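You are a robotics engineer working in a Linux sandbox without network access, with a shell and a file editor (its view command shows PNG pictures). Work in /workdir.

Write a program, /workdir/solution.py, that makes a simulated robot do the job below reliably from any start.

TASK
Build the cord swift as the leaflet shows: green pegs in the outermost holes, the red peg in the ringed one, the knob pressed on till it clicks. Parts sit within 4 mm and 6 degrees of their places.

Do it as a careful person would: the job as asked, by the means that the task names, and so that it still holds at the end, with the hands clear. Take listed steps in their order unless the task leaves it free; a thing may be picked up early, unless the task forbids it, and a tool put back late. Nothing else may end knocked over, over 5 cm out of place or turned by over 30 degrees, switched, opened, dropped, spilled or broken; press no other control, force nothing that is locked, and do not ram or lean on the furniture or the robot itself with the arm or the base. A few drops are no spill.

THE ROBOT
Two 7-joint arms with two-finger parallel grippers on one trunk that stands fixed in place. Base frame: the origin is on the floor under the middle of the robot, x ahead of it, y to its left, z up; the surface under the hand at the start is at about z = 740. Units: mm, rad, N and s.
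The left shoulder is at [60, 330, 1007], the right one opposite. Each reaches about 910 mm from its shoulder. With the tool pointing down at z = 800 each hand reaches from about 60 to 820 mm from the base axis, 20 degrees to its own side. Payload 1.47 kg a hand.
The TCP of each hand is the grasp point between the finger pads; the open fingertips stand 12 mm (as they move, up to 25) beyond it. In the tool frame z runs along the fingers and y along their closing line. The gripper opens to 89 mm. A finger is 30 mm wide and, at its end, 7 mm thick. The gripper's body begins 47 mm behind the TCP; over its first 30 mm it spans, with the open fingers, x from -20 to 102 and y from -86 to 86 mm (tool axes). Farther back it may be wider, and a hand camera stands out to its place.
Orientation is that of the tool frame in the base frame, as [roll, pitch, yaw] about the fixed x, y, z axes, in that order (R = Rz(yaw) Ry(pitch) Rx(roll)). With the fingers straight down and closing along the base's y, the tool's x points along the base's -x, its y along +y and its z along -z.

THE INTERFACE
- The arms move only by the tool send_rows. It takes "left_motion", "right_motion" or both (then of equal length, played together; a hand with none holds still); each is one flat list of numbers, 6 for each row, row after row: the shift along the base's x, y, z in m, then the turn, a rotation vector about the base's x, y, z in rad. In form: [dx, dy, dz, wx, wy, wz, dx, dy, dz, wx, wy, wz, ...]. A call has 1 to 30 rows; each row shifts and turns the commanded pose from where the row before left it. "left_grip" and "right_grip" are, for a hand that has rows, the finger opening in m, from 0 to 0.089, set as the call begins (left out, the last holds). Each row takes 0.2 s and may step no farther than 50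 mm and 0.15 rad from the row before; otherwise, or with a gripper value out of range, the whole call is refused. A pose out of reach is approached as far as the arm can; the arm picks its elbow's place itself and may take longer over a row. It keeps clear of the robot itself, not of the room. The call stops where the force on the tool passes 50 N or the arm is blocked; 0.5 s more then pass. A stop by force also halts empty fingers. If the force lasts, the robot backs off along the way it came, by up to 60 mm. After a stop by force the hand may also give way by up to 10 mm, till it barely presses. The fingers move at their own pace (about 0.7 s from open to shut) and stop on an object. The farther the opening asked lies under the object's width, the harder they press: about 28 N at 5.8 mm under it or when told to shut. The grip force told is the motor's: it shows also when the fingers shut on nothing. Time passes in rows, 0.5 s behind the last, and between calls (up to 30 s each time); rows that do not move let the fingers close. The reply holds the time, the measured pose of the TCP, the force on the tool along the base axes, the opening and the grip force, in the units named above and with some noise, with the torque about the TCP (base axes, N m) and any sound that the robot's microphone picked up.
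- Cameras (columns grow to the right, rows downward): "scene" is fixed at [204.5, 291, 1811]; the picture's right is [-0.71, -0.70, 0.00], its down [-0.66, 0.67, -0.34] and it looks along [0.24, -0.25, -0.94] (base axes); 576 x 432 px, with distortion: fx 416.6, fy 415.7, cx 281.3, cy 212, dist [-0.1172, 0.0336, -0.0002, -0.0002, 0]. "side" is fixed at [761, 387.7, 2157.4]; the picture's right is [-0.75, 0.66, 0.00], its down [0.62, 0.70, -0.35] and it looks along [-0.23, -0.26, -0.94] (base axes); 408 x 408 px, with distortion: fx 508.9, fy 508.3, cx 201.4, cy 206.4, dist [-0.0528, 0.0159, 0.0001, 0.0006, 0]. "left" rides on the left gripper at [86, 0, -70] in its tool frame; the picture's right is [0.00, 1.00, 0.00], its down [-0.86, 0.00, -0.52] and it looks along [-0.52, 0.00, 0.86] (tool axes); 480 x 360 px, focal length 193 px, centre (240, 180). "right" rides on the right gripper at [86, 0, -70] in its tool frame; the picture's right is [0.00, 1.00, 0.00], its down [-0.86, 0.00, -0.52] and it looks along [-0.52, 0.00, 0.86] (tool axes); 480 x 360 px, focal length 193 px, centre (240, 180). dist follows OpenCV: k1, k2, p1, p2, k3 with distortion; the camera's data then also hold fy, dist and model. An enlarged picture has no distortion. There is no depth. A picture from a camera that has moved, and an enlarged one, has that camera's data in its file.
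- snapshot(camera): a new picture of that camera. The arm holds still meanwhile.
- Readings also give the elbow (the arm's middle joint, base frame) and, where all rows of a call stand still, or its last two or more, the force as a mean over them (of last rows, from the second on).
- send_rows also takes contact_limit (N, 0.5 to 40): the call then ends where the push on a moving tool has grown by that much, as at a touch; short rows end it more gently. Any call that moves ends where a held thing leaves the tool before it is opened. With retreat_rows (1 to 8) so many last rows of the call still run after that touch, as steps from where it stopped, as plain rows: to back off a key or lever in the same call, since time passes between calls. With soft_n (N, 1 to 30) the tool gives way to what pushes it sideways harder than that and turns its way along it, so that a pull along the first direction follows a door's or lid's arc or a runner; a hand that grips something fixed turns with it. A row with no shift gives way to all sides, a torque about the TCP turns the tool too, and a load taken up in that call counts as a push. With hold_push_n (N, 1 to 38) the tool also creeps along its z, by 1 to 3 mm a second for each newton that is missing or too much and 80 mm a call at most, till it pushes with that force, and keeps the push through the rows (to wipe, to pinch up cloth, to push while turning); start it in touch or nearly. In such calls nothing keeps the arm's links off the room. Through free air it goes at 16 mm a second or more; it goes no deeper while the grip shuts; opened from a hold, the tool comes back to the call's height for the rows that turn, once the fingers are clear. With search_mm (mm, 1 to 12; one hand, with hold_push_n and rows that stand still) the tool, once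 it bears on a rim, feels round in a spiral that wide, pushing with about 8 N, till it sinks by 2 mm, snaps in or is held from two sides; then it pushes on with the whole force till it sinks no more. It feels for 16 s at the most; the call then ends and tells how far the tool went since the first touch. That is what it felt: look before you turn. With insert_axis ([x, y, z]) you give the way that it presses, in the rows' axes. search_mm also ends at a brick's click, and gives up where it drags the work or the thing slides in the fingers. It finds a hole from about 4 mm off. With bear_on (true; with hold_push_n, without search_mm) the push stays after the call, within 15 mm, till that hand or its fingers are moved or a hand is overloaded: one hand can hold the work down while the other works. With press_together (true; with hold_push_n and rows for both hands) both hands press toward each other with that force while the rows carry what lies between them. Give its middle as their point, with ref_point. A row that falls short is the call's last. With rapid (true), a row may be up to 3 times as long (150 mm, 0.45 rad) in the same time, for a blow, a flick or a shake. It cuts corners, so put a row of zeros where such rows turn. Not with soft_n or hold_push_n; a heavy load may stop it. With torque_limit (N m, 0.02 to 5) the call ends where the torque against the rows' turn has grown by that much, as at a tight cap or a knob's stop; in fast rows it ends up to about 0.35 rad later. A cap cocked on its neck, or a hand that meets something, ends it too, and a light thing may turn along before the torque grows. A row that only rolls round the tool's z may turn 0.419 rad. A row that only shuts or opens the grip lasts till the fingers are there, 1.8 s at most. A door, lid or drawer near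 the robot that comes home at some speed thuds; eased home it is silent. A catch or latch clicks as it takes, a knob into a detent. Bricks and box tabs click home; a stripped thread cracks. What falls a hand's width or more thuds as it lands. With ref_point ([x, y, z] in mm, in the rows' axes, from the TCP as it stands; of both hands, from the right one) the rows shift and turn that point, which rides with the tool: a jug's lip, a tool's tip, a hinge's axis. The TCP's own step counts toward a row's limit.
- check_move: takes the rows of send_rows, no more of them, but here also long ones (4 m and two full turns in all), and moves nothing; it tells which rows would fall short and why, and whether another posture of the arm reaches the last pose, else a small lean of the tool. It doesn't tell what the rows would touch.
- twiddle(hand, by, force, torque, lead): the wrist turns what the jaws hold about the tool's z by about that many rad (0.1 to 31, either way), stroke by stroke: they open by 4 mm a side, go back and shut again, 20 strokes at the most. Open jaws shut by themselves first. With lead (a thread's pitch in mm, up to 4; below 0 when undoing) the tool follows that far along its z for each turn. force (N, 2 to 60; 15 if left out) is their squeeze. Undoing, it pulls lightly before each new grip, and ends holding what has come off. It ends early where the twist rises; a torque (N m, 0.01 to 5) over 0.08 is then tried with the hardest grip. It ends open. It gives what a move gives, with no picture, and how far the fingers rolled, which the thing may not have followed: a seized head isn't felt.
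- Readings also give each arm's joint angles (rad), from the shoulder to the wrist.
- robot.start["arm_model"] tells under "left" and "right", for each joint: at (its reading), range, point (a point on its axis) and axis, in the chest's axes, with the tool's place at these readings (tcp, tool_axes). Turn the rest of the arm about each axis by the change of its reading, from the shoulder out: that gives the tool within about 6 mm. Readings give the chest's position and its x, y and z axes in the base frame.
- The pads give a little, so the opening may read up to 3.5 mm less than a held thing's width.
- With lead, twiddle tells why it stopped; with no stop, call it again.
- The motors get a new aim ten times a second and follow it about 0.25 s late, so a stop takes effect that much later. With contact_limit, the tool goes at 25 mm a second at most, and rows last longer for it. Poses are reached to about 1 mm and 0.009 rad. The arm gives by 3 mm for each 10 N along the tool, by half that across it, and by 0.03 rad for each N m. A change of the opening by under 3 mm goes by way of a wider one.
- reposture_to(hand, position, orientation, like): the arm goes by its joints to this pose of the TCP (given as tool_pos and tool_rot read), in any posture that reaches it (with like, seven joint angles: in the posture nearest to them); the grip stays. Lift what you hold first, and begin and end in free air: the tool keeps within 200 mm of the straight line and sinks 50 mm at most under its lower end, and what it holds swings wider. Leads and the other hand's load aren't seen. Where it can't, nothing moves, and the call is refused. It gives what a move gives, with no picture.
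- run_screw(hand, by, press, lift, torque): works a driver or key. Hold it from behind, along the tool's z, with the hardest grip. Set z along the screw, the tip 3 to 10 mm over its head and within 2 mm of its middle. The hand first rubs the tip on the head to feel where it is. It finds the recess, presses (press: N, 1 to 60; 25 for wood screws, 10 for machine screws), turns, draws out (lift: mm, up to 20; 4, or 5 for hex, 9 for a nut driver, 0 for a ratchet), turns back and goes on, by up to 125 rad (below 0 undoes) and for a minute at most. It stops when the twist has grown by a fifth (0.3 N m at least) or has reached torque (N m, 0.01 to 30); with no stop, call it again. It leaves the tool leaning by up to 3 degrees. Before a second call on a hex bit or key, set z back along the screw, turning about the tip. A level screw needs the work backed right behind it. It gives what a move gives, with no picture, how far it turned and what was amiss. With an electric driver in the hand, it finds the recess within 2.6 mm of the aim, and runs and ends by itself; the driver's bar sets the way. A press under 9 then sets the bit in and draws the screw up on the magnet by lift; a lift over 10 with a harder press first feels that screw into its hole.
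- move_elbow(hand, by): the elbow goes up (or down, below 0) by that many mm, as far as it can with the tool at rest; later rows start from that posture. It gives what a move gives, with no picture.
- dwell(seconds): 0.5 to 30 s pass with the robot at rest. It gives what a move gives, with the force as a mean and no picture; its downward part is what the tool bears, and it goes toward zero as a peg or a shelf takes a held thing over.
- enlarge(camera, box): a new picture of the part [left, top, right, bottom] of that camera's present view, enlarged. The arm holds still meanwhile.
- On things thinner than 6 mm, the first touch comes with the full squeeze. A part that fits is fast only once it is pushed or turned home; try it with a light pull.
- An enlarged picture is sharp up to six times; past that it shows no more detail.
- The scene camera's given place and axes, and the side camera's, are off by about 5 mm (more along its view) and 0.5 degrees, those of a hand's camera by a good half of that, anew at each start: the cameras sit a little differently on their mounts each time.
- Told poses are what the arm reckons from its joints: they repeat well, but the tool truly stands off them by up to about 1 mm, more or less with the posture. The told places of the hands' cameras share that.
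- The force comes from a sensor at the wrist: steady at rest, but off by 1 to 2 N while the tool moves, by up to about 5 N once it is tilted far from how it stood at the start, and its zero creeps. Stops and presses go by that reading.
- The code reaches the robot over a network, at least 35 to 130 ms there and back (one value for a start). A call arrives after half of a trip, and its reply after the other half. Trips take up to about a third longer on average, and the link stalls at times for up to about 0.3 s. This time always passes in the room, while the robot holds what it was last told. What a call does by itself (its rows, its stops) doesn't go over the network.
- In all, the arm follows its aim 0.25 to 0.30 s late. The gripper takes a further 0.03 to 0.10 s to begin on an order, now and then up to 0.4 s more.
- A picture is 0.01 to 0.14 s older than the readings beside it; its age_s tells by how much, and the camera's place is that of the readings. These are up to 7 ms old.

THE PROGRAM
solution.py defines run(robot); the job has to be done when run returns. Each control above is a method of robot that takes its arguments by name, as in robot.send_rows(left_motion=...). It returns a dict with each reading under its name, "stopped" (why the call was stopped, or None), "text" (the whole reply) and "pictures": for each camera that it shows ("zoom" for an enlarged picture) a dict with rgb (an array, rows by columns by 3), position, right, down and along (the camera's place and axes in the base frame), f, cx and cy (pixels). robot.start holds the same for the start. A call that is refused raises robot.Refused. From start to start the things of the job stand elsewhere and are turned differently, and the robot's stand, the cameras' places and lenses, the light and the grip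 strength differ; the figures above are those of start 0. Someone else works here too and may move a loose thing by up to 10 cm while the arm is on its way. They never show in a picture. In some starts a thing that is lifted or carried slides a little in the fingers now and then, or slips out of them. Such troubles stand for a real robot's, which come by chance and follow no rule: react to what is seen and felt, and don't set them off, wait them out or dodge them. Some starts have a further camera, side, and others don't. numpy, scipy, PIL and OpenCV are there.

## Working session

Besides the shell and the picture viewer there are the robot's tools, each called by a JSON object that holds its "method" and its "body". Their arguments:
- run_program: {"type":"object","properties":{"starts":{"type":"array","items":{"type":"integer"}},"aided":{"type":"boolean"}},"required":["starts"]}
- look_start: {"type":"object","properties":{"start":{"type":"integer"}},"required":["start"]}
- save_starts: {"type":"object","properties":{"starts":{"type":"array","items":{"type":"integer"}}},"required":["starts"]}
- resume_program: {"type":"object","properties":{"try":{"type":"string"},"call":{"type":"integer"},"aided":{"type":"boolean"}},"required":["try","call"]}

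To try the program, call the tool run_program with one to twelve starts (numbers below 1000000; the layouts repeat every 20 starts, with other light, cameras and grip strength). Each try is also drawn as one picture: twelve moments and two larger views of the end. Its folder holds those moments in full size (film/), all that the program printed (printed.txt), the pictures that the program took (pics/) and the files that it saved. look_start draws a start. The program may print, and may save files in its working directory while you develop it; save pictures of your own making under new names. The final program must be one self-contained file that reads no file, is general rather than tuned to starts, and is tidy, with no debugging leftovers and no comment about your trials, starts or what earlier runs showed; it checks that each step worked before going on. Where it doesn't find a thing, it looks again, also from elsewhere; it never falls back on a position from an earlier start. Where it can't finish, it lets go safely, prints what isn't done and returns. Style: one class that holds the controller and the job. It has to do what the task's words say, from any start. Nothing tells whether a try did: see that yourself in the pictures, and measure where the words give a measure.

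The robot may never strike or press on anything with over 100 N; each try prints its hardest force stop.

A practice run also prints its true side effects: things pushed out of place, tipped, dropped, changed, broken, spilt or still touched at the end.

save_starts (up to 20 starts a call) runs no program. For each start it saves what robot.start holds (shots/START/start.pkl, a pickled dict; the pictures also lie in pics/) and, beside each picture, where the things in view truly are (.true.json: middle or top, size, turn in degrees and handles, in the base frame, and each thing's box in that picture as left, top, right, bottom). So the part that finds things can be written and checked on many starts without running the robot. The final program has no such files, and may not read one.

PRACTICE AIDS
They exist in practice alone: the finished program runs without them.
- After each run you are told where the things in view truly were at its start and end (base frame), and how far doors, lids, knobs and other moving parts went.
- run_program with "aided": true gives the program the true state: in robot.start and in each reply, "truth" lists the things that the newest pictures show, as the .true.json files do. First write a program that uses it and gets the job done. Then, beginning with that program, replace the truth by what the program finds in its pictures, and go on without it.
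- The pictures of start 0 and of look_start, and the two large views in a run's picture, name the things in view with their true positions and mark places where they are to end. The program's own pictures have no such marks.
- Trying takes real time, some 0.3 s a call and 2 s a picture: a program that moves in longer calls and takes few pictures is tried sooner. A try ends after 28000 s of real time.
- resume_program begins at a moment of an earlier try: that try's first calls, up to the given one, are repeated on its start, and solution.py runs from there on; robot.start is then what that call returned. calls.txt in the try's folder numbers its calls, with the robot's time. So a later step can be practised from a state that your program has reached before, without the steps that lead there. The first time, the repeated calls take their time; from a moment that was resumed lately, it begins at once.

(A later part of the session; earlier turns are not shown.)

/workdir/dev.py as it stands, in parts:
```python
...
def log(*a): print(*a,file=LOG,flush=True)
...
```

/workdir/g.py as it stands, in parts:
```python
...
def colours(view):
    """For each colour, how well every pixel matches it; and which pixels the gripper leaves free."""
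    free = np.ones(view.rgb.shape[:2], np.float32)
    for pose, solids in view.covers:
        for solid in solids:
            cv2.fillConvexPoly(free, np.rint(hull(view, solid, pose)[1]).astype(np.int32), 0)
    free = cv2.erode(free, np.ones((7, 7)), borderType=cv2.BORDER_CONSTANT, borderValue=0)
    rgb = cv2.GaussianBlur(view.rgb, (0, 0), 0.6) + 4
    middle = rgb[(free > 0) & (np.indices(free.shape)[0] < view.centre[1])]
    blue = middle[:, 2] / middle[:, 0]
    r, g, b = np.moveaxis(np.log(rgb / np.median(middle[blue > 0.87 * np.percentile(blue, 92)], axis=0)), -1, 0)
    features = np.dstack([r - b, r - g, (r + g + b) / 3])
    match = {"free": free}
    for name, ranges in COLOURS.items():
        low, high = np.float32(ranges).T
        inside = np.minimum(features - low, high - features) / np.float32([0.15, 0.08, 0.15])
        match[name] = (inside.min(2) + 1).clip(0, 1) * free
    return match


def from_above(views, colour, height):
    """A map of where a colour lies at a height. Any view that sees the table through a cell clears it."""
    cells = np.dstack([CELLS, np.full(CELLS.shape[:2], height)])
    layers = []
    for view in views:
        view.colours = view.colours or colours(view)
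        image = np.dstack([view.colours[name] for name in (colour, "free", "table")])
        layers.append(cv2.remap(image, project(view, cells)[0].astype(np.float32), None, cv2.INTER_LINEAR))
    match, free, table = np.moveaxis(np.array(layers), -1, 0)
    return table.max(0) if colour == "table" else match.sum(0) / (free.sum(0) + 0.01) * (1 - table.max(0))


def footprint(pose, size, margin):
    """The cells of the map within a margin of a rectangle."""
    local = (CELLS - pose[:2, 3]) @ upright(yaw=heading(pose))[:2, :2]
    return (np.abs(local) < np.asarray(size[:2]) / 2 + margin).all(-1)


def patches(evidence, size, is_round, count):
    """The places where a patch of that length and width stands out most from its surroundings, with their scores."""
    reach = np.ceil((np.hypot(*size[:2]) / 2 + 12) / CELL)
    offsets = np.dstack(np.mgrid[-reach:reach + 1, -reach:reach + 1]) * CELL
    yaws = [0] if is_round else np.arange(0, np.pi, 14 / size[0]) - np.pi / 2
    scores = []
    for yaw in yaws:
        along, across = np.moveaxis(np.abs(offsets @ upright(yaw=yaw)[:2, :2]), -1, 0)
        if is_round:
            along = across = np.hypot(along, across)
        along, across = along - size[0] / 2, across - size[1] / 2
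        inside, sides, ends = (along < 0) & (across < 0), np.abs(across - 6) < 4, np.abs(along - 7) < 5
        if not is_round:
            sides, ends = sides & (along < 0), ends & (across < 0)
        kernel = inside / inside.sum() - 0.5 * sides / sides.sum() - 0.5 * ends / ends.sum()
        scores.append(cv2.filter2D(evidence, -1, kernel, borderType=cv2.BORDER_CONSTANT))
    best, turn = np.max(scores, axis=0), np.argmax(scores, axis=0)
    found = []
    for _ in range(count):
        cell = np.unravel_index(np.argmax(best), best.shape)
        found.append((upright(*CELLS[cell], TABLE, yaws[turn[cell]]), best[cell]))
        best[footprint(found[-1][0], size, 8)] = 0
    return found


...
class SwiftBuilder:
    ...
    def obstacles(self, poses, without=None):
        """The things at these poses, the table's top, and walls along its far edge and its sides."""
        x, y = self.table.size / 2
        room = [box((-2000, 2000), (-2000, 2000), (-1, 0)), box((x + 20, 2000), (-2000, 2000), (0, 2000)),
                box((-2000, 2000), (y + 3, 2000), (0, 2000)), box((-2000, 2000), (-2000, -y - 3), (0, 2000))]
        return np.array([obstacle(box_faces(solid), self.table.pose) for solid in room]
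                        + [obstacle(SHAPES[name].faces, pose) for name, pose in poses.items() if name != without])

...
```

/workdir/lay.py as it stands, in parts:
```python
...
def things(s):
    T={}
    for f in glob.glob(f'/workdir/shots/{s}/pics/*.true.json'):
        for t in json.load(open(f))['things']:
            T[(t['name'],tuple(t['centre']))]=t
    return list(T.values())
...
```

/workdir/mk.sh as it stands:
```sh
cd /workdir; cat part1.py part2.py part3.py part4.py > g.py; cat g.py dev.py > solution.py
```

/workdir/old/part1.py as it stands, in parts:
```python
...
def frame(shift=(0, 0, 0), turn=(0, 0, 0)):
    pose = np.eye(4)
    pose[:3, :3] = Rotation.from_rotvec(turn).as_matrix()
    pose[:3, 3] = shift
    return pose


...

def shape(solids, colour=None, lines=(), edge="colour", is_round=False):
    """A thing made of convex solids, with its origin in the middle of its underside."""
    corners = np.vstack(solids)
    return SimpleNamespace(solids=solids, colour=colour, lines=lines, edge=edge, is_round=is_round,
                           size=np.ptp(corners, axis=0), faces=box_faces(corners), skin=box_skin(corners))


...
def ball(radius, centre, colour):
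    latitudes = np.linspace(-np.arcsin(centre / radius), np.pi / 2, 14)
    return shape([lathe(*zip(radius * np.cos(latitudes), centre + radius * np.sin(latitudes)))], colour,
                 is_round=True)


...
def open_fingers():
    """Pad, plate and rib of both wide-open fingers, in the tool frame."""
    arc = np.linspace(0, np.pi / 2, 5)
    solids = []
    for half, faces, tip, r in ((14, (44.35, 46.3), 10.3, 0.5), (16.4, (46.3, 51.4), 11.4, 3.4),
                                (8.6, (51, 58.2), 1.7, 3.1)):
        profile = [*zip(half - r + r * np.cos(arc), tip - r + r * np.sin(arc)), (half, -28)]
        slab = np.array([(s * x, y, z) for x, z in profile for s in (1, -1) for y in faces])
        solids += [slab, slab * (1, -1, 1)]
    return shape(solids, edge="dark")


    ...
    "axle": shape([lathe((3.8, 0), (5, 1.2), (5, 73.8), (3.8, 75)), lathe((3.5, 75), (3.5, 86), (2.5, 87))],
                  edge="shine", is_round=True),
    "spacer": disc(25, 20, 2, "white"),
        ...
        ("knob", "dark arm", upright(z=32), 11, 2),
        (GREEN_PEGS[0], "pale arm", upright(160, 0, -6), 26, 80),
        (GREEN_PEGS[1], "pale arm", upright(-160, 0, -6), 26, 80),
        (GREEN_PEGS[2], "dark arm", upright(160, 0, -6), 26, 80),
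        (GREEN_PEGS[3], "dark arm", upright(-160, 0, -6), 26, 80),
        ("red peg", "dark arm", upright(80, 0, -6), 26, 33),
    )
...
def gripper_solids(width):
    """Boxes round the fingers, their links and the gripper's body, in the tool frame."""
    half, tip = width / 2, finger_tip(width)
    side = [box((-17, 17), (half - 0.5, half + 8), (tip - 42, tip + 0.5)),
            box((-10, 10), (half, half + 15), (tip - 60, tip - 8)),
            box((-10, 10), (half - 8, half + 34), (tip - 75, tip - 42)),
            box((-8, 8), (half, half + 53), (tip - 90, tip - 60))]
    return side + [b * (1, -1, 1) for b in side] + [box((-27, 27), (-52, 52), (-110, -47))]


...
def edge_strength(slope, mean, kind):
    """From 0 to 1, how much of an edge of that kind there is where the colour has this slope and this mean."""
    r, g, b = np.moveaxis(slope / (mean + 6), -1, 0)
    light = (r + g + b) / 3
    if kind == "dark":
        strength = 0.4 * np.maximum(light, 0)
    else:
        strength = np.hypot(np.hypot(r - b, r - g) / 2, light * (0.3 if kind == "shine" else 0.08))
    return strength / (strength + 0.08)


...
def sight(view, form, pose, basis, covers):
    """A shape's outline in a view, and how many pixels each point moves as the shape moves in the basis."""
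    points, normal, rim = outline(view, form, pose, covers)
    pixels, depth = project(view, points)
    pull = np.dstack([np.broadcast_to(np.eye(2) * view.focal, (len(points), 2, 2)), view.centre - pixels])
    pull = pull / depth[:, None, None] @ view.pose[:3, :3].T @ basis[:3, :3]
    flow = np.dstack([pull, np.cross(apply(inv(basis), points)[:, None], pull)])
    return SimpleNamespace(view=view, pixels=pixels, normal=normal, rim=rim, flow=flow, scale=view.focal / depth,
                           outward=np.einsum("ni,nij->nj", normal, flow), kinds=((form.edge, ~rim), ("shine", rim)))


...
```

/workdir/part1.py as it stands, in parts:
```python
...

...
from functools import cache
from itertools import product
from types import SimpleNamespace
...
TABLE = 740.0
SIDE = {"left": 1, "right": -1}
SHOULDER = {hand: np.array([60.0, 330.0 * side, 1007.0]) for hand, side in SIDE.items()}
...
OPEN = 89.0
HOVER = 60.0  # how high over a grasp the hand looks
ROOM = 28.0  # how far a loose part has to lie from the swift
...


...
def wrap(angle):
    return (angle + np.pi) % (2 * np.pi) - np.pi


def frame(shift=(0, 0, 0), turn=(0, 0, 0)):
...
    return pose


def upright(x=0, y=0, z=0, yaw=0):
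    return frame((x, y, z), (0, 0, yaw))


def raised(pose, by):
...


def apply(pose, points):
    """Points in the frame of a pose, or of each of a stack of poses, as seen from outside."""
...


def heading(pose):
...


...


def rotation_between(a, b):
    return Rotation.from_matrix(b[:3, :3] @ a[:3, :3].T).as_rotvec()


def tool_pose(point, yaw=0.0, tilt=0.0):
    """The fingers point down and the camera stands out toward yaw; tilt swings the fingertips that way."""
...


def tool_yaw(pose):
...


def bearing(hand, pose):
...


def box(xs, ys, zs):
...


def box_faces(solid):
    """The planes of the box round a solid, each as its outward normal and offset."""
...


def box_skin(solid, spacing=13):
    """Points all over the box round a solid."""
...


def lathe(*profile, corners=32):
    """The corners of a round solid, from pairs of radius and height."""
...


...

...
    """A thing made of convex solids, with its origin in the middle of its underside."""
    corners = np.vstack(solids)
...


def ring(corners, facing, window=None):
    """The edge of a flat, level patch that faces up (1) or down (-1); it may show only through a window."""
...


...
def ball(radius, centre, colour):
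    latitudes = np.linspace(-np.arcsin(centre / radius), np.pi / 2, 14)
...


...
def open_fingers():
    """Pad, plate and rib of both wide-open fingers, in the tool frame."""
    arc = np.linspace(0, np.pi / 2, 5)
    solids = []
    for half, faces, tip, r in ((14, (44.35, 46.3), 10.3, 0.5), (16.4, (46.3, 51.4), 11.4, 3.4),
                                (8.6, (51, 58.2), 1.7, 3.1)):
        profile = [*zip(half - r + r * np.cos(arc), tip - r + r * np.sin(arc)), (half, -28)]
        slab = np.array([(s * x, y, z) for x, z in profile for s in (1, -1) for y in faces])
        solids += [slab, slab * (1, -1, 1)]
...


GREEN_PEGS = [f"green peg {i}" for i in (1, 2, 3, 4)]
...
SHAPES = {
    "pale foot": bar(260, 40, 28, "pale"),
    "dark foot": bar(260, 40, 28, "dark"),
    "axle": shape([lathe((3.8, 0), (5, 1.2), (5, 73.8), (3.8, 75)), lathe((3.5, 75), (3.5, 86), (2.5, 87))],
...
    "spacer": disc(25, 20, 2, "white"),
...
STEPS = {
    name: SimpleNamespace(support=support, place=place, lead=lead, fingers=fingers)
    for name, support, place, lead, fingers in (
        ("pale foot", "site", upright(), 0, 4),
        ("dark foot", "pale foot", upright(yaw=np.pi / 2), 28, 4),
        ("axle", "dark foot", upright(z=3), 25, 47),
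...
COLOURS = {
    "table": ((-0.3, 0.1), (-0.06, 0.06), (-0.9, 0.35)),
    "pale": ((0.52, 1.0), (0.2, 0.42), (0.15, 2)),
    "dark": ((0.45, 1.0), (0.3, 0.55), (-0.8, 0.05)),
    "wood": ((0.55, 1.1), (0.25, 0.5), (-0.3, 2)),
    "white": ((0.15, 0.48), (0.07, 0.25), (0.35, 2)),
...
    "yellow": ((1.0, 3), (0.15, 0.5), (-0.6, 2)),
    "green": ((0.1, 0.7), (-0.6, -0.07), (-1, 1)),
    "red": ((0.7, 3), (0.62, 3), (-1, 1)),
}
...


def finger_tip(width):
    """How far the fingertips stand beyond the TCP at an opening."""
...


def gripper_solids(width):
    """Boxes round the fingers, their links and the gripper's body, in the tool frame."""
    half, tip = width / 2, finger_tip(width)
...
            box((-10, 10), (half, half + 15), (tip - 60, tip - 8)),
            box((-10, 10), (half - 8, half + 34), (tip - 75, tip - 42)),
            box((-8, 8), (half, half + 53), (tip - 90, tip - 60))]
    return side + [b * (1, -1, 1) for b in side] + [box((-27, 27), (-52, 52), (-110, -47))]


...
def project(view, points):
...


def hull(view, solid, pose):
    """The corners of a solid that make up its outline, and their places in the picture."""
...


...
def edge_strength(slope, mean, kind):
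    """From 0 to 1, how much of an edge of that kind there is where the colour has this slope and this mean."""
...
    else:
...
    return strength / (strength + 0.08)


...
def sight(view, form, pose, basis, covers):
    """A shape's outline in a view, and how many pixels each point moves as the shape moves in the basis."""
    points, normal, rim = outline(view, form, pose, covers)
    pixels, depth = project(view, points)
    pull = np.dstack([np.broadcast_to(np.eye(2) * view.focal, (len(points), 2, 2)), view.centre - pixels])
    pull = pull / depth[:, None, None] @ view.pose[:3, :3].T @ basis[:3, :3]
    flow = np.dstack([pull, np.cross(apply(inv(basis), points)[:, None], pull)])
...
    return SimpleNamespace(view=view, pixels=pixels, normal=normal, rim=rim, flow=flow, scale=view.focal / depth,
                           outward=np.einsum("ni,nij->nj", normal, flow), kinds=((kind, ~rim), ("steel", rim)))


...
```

```bash
cd /workdir && ls old && python - <<'E'
s=open('part1.py').read()
def rep(a,b):
    global s
    assert s.count(a)==1,(s.count(a),a)
    s=s.replace(a,b)
rep('''from functools import cache
''','''from collections import Counter
from functools import cache
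''')
rep('''OPEN = 89.0
SLACK = 13.0  # how much wider than a part the fingers open
HOVER = 60.0  # how high over a grasp the hand looks
ROOM = 28.0  # how far a loose part has to lie from the swift
''','''PARK = {hand: np.array([400.0, 335.0 * side, 1090.0]) for hand, side in SIDE.items()}
OPEN = 89.0
HOVER = 60.0  # how high over a grasp the hand looks
ROOM = 28.0  # how far a loose part has to lie from the swift
PATIENCE = 12  # how many moves one step of the leaflet may take
FIXED = 1e-4  # the spread of what a fit is not to change
''')
rep('''    pose = np.eye(4)
    pose[:3, :3] = Rotation.from_rotvec(turn).as_matrix()
    pose[:3, 3] = shift
    return pose
''','''    """A pose, or a stack of poses, from a shift and a rotation vector."""
    pose = np.tile(np.eye(4), (*np.shape(turn)[:-1], 1, 1))
    pose[..., :3, :3] = Rotation.from_rotvec(turn).as_matrix()
    pose[..., :3, 3] = shift
    return pose
''')
rep('''def rotation_between(a, b):''','''def lean(pose):
    return np.arccos(np.clip(pose[2, 2], -1, 1))


def rotation_between(a, b):''')
rep('''def shape(solids, colour=None, lines=(), edge="colour", is_round=False):
    """A thing made of convex solids, with its origin in the middle of its underside."""
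    corners = np.vstack(solids)
    return SimpleNamespace(solids=solids, colour=colour, lines=lines, edge=edge, is_round=is_round,
                           size=np.ptp(corners, axis=0), faces=box_faces(corners), skin=box_skin(corners))
''','''def shape(solids, colour=None, lines=(), is_round=False):
    """A thing made of convex solids, with its origin in the middle of its underside."""
    corners = np.vstack(solids)
    size = np.ptp(corners, axis=0)
    return SimpleNamespace(solids=solids, colour=colour, lines=lines, is_round=is_round, size=size, corners=corners,
                           middle=upright(z=size[2] / 2), faces=box_faces(corners), skin=box_skin(corners),
                           rim=box_skin(corners * (1, 1, 0 if size[2] < 30 else 1), 30))
''')
rep('''    return shape([lathe(*zip(radius * np.cos(latitudes), centre + radius * np.sin(latitudes)))], colour,
                 is_round=True)
''','''    solid = lathe(*zip(radius * np.cos(latitudes), centre + radius * np.sin(latitudes)))
    return shape([solid], colour, [ring(solid[:32], -1), ring(lathe((4.5, 0)), -1)], is_round=True)
''')
rep('''    return shape(solids, edge="dark")''','''    return shape(solids, "black")''')
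rep('''GREEN_PEGS = [f"green peg {i}" for i in (1, 2, 3, 4)]
''','''GREEN_PEGS = [f"green peg {i}" for i in (1, 2, 3, 4)]
PEGS = [*GREEN_PEGS, "red peg"]
''')
rep('''                  edge="shine", is_round=True),''','''                  "steel", is_round=True),''')
for a in ('upright(160, 0, -6), 26','upright(-160, 0, -6), 26','upright(80, 0, -6), 26'):
    s=s.replace(a,a.replace('-6), 26','6), 14'))
rep('''    "yellow": ((1.0, 3)''','''    "steel": ((0.15, 0.6), (0.07, 0.28), (0.05, 2)),
    "yellow": ((1.0, 3)''')
rep('''    "red": ((0.7, 3), (0.62, 3), (-1, 1)),
}
''','''    "red": ((0.7, 3), (0.62, 3), (-1, 1)),
}
# How red, green and blue change outward over the edge of a colour that stands out from all others.
CONTRAST = {"black": (0.13, 0.13, 0.13), "green": (0.4, -0.8, 0.4), "red": (-0.7, 0.5, 0.2),
            "yellow": (-0.3, -0.3, 0.6)}
''')
rep('''    side = [box((-17, 17), (half - 0.5, half + 8), (tip - 42, tip + 0.5)),
''','''    side = [box((-17, 17), (half - 0.5, half + 7.5), (tip - 42, tip - 2.5)),
            box((-14, 14), (half - 0.5, half + 7.5), (tip - 3, tip + 0.3)),
''')
rep('''    r, g, b = np.moveaxis(slope / (mean + 6), -1, 0)
    light = (r + g + b) / 3
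    if kind == "dark":
        strength = 0.4 * np.maximum(light, 0)
    else:
        strength = np.hypot(np.hypot(r - b, r - g) / 2, light * (0.3 if kind == "shine" else 0.08))
''','''    change = slope / (mean + 6)
    if kind in CONTRAST:
        strength = np.maximum(change @ np.float32(CONTRAST[kind]), 0)
    else:
        r, g, b = np.moveaxis(change, -1, 0)
        strength = np.hypot(np.hypot(r - b, r - g) / 2, (r + g + b) * (0.1 if kind == "steel" else 0.027))
''')
rep('''    flow = np.dstack([pull, np.cross(apply(inv(basis), points)[:, None], pull)])
''','''    flow = np.dstack([pull, np.cross(apply(inv(basis), points)[:, None], pull)])
    kind = form.colour if form.colour in (*CONTRAST, "steel") else "any"
''')
rep('''kinds=((form.edge, ~rim), ("shine", rim)))''','''kinds=((kind, ~rim), ("steel", rim)))''')
open('part1.py','w').write(s)
E
cat > part2.py <<'E'


# ---------------------------------------------------------------- finding things on the table

CELL = 3.0
CELLS = np.dstack(np.meshgrid(np.arange(150, 1250, CELL), np.arange(-750, 750, CELL), indexing="ij"))


def silhouette(view, pose, solids):
    mask = np.zeros(view.rgb.shape[:2], np.uint8)
    for solid in solids:
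        cv2.fillConvexPoly(mask, np.rint(hull(view, solid, pose)[1]).astype(np.int32), 1)
    return mask


def colours(view):
    """For each colour, how well every pixel matches it; and which pixels the gripper leaves free."""
    if view.colours is None:
        free = np.float32(~np.any([silhouette(view, *cover) for cover in view.covers], axis=0))
        free = cv2.erode(free, np.ones((7, 7)), borderType=cv2.BORDER_CONSTANT, borderValue=0)
        rgb = cv2.GaussianBlur(view.rgb, (0, 0), 0.6) + 4
        upper = rgb[(free > 0) & (np.indices(free.shape)[0] < 0.55 * len(free))]
        blue = upper[:, 2] / upper[:, 0]
        r, g, b = np.moveaxis(np.log(rgb / np.median(upper[blue > 0.87 * np.percentile(blue, 92)], axis=0)), -1, 0)
        features = np.dstack([r - b, r - g, (r + g + b) / 3])
        view.colours = {"free": free}
        for name, ranges in COLOURS.items():
            low, high = np.float32(ranges).T
            inside = np.minimum(features - low, high - features) / np.float32([0.15, 0.08, 0.15])
            view.colours[name] = (inside.min(2) + 1).clip(0, 1) * free
    return view.colours


def sample(view, image, points):
    return cv2.remap(image, project(view, points)[0].astype(np.float32), None, cv2.INTER_LINEAR)


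def from_above(views, colour, height):
    """A map of where a colour lies at a height. Any view that sees the table through a cell clears it."""
    cells = np.dstack([CELLS, np.full(CELLS.shape[:2], height)])
    layers = [sample(view, np.dstack([colours(view)[name] for name in (colour, "free", "table")]), cells)
              for view in views]
    match, free, table = np.moveaxis(np.array(layers), -1, 0)
    return table.max(0) if colour == "table" else match.sum(0) / (free.sum(0) + 0.01) * (1 - table.max(0))


def footprint(pose, size, margin):
    """The cells of the map within a margin of a rectangle."""
    local = (CELLS - pose[:2, 3]) @ upright(yaw=heading(pose))[:2, :2]
    return (np.abs(local) < np.asarray(size[:2]) / 2 + margin).all(-1)


def patches(evidence, size, is_round, count):
    """The places where a patch of that length and width stands out most from its surroundings, with their scores."""
    reach = np.ceil((np.hypot(*size[:2]) / 2 + 12) / CELL)
    offsets = np.dstack(np.mgrid[-reach:reach + 1, -reach:reach + 1]) * CELL
    yaws = [0] if is_round else np.arange(0, np.pi, 14 / size[0]) - np.pi / 2
    scores = []
    for yaw in yaws:
        along, across = np.moveaxis(np.abs(offsets @ upright(yaw=yaw)[:2, :2]), -1, 0)
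        if is_round:
            along = across = np.hypot(along, across)
        along, across = along - size[0] / 2, across - size[1] / 2
        inside, sides, ends = (along < 0) & (across < 0), np.abs(across - 6) < 4, np.abs(along - 7) < 5
        if not is_round:
            sides, ends = sides & (along < 0), ends & (across < 0)
        kernel = inside / inside.sum() - 0.5 * sides / sides.sum() - 0.5 * ends / ends.sum()
        scores.append(cv2.filter2D(evidence, -1, kernel, borderType=cv2.BORDER_CONSTANT))
    best, turn = np.max(scores, axis=0), np.argmax(scores, axis=0)
    found = []
    for _ in range(count):
        cell = np.unravel_index(np.argmax(best), best.shape)
        found.append((upright(*CELLS[cell], TABLE, yaws[turn[cell]]), best[cell]))
        best[footprint(found[-1][0], size, 8)] = 0
    return found


# ---------------------------------------------------------------- finding a part that lies anyhow

def laid(form):
    """The pose of a round part on its side, with its middle over the origin and its top toward x."""
    return upright(z=form.size[0] / 2) @ frame(turn=(0, np.pi / 2, 0)) @ inv(form.middle)


def on_side(form, pose):
    return form.is_round and lean(pose) > 0.7


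def stance(form, pose):
    """The frame under the middle of a part, whether it stands or lies; it is level if the part rests flat."""
    return pose @ inv(laid(form)) if on_side(form, pose) else pose


def askew(form, pose):
    base = stance(form, pose)
    return lean(base) > 0.01 or abs(base[2, 3] - TABLE) > 1


def levelled(form, pose):
    """The same pose with the part turned about its own axis till its y is level."""
    up = pose[2, :3]
    turn = (0, 0, np.arctan2(-up[1], -up[0])) if form.is_round else (np.arctan2(-up[1], up[2]), 0, 0)
    return pose @ form.middle @ frame(turn=turn) @ inv(form.middle)


def lookalikes(form, pose):
    """The poses in which a part fills about the same room as in this one."""
    if not form.is_round:
        turns = [(k * np.pi / 2, 0, 0) for k in range(4)]
    elif form.size[2] > 1.5 * form.size[0]:
        turns = [(0, 0, 0), (0, np.pi, 0)]
    else:
        turns = [(0, 0, 0), (0, np.pi, 0), *lathe((1.0, 0), (2.1, 0), corners=5)]
    return [pose @ form.middle @ frame(turn=turn) @ inv(form.middle) for turn in turns]


def traces(view, colour, things):
    """Where a view shows a colour that none of the things accounts for: from 1 for it to below 0 against it."""
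    match = colours(view)[colour]
    score = 1.5 * match - 0.5
    margin = np.ones((2 * round(view.focal / 150) + 1,) * 2)
    for name, pose in things.items():
        mask = silhouette(view, pose, SHAPES[name].solids) > 0
        alike = name == "leaflet" or mask.any() and np.percentile(match[mask], 70) > 0.4
        mask = cv2.dilate(np.uint8(mask), margin) > 0
        score[mask] = 0 if alike else np.maximum(score[mask], 0)
    return cv2.GaussianBlur(score * colours(view)["free"], (0, 0), view.focal / 300)


def hunt(form, views, things, places, count=3):
    """From poses scattered over some places, climbs to those in which a shape best covers the traces of its colour.
    Returns the best few that lie apart, with their scores."""
    random = np.random.default_rng(0)
    images = [traces(view, form.colour, things) for view in views]
    body = (form.skin - form.middle[:3, 3]) * (1 - np.minimum(0.35, 9 / form.size))
    body = body[random.permutation(len(body))[:40]]

    def score(poses):
        points = apply(poses, body)
        sunk = np.maximum(TABLE - points[..., 2].min(1), 0)
        return np.mean([sample(*pair, points).mean(1) for pair in zip(views, images)], axis=0) - sunk / 30

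    total = 30000
    yaw, pitch, height = random.uniform(-np.pi, np.pi, total), *random.normal(0, 1, (2, total))
    rod = form.size[2] > form.size[0]
    pitch = rod * np.pi / 2 + pitch * np.abs(height) * (0.4 if form.is_round else 0.1)
    poses = frame(places[random.integers(len(places), size=total)] + np.outer(30 * np.abs(height), (0, 0, 1)),
                  Rotation.from_euler("yz", np.c_[pitch, yaw]).as_rotvec())
    poses[:, 2, 3] += form.size.min() / 2
    scores = score(poses)
    for kept, spread in zip(np.geomspace(500, 100, 90).astype(int), np.geomspace(10, 1, 90)):
        best = np.argsort(-scores)[:kept]
        poses, scores = poses[best], scores[best]
        steps = random.normal(0, spread, (kept, 6)) * (random.random((kept, 6)) < 0.5)
        trial = poses @ frame(steps[:, :3], steps[:, 3:] * 2 / form.size.max())
        tried = score(trial)
        poses[tried > scores], scores = trial[tried > scores], np.maximum(tried, scores)
    found = []
    for i in np.argsort(-scores):
        if all(norm((poses[i] - pose @ form.middle)[:3, 3]) > 50 for pose, _ in found):
            found.append((poses[i] @ inv(form.middle), scores[i]))
    return found[:count]
E
cat > part3.py <<'E'


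# ---------------------------------------------------------------- reach and clearance

def obstacle(faces, pose):
    """The planes round a thing in the base frame; it counts as solid down to the floor."""
    planes = faces @ inv(pose)
    return np.delete(planes, np.argmin(planes[:, 2]), axis=0)


def clearances(points, obstacles):
    """For each set of points, its least distance from each obstacle."""
    planes = np.float32(obstacles).transpose(1, 0, 2)
    points = np.float32(points)
    return np.maximum.reduce([points @ plane[:, :3].T + plane[:, 3] for plane in planes]).min(-2)


def crowding(points, obstacles):
    """For each set of points, a cost for coming near the obstacles; infinite where it may touch one."""
    gaps = clearances(points + (0, 0, 3), obstacles)
    return np.where(gaps < 1.5, np.inf, np.maximum(25 - gaps, 0) ** 2 / 150 + np.maximum(4 - gaps, 0) ** 2).sum(-1)


def strain(hand, poses, twist_limit=2.2):
    """How awkward tool poses are for an arm with its elbow up; infinite where it can't take them."""
    def unit(v):
        return v / norm(v, axis=-1, keepdims=True)

    def dot(a, b):
        return (a * b).sum(-1, keepdims=True)

    axis = poses[..., :3, 2]
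    flange = poses[..., :3, 3] - 247 * axis - SHOULDER[hand]
    forearm = outward = unit(flange * (1, 1, 0))
    for _ in range(3):
        offset = unit(forearm - dot(forearm, axis) * axis)
        wrist = flange - 76 * offset
        reach = norm(wrist, axis=-1, keepdims=True)
        corner = np.arccos(np.clip((reach**2 + 351**2 - 298**2) / (2 * 351 * reach), -1, 1))
        slope = np.arcsin(wrist[..., 2:] / reach) - corner - 0.22
        forearm = unit(wrist * (1, 1, 0)) * np.cos(slope) + np.sin(slope) * (0, 0, 1)
    bend = np.arccos(dot(forearm, axis))
    twist = np.abs(np.arctan2(dot(offset, poses[..., :3, 1]), dot(offset, poses[..., :3, 0])))
    beside = SHOULDER[hand] + flange - PARK[hand] * (1, -1, 1)
    apart = np.hypot(np.maximum(beside[..., :1] - 60, 0), np.maximum(beside[..., 1:2] * SIDE[hand], 0))
    cost = (np.maximum(reach - 590, 0) / 30) ** 2 + (np.maximum(0.7 - bend, 0) / 0.3) ** 2 + 0.25 * twist**2
    possible = (reach < 640) & (bend > 0.28) & (twist < twist_limit) & (dot(offset, outward) > 0.2) & (apart > 150)
    return np.where(possible, cost + (np.maximum(220 - apart, 0) / 40) ** 2, np.inf)[..., 0]


@cache
def hand_skin(width):
    """Points all over the gripper, its camera and the wrist, in the tool frame."""
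    beside = [box((76, 106), (-14, 14), (-100, -68)), box((-58, -27), (-18, 18), (-122, -85))]
    wrist = box_skin(box((-48, 48), (-52, 52), (-330, -110)), 30)
    return np.vstack([*map(box_skin, gripper_solids(width) + beside), wrist])


def pinch(x, height, tilt, width):
    """The tool pose that grips a part of that width at x, with the fingers' lowest point at a height."""
    back = 13 * np.clip(tilt / 0.6, -1, 1)
    drop = (13 - abs(back)) * abs(np.sin(tilt)) + 3.4 * (1 - np.cos(tilt))
    return tool_pose((x, 0, height + drop), 0, tilt) @ frame((back, 0, -finger_tip(width)))


@cache
def grasps(name, sideways):
    """Tool poses on a part, by kind of grasp and by turn that leaves the part looking the same; and the kinds' costs.
    Sideways grasps are for a round part that lies on its side."""
    form = SHAPES[name]
    length, width, height = form.size
    if sideways:
        offsets = np.linspace(8 - height / 2, height / 2 - 8, 2 * int(height / 28) + 1) * (height > 28)
        kinds = [(inv(laid(form)) @ upright(yaw=end) @ pinch(x, level, tilt, width),
                  1 + abs(tilt) + (x / 35) ** 2 + (level > 0))
                 for x, tilt, end, level in product(offsets, (-0.5, -0.25, 0, 0.3, 0.55, 0.8, 1.05), (0, np.pi),
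                                                    (-8, 0.5) if width < 20 else (3,))]
    else:
        offsets = [0] + [s * x for x in (20, 44, 56, 70, 90, 110, 140) for s in (1, -1) if x < length / 2 - 15]
        kinds = [(pinch(x, STEPS[name].fingers, tilt, width), 3 * tilt + (x / 35) ** 2 + 1.5 * (x > 0))
                 for x, tilt in product(offsets, (0, 0.15, 0.3, 0.45, 0.6, 0.8))]
    turns = np.array([upright(yaw=yaw) for yaw in np.arange(0, 2 * np.pi, np.pi / 12 if form.is_round else np.pi)])
    poses, costs = zip(*kinds)
    return turns @ np.array(poses)[:, None], np.array(costs)


def grasp_costs(tools, opening, obstacles, failures):
    """For each hand, what these tool poses cost; those near one at which the hand has failed cost more."""
    costs = np.array([np.maximum(strain(hand, tools), strain(hand, raised(tools, 1.5 * HOVER))) for hand in SIDE])
    roll = np.abs(tools[..., 2, 1])
    costs += np.where(roll < 0.35, 30 * roll**2, np.inf)
    for hand, pose in failures:
        costs[list(SIDE).index(hand)] += 8 * np.exp(-(((tools - pose) * (1, 1, 1, 0.015)) ** 2).sum((-1, -2)))
    usable = np.isfinite(costs).any(0)
    if usable.any():
        near = obstacles[clearances(tools[usable][:, :3, 3] * (1, 1, 0), obstacles) < 330]
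        costs[:, usable] += crowding(apply(tools[usable], hand_skin(opening)), near)
    return costs


def line(hand, start, end, step=35.0, twist=0.0):
    """Tool poses along a straight line, turning the way round that keeps the wrist off its stops."""
    first = bearing(hand, start) + twist + wrap(tool_yaw(start) - bearing(hand, start) - twist)
    last = bearing(hand, end) + wrap(tool_yaw(end) - bearing(hand, end))
    slant = upright(yaw=-first) @ start
    swing = rotation_between(slant, upright(yaw=-last) @ end)
    slant[:3, 3] = 0
    count = int(max(norm((end - start)[:3, 3]) / step, np.hypot(last - first, norm(swing)) / 0.12)) + 1
    return [upright(*(start + (end - start) * t)[:3, 3], first + (last - first) * t) @ frame(turn=swing * t) @ slant
            for t in np.arange(1, count + 1) / count]


def spots(table, spacing, turns):
    """Upright poses all over the table."""
    xs, ys = (np.arange(-size / 2 + 30, size / 2 - 30, spacing) for size in table.size)
    grid = np.array(list(product(xs, ys, turns)))
    return table.pose @ frame(grid * (1, 1, 0), grid * (0, 0, 1))


def plan(name, poses):
    """Points round a thing, let down to the floor so that only distances to the sides count."""
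    return apply(poses, SHAPES[name].rim) * (1, 1, 0) + (0, 0, TABLE - 60)


def before(name, poses):
    """Those of the poses whose parts go on before this one."""
    earlier = list(STEPS)[:list(STEPS).index(name)]
    return {part: pose for part, pose in poses.items() if part in earlier}
E
```

```text
dev.py
part1.py
part2.py
part3.py
part4.py
```

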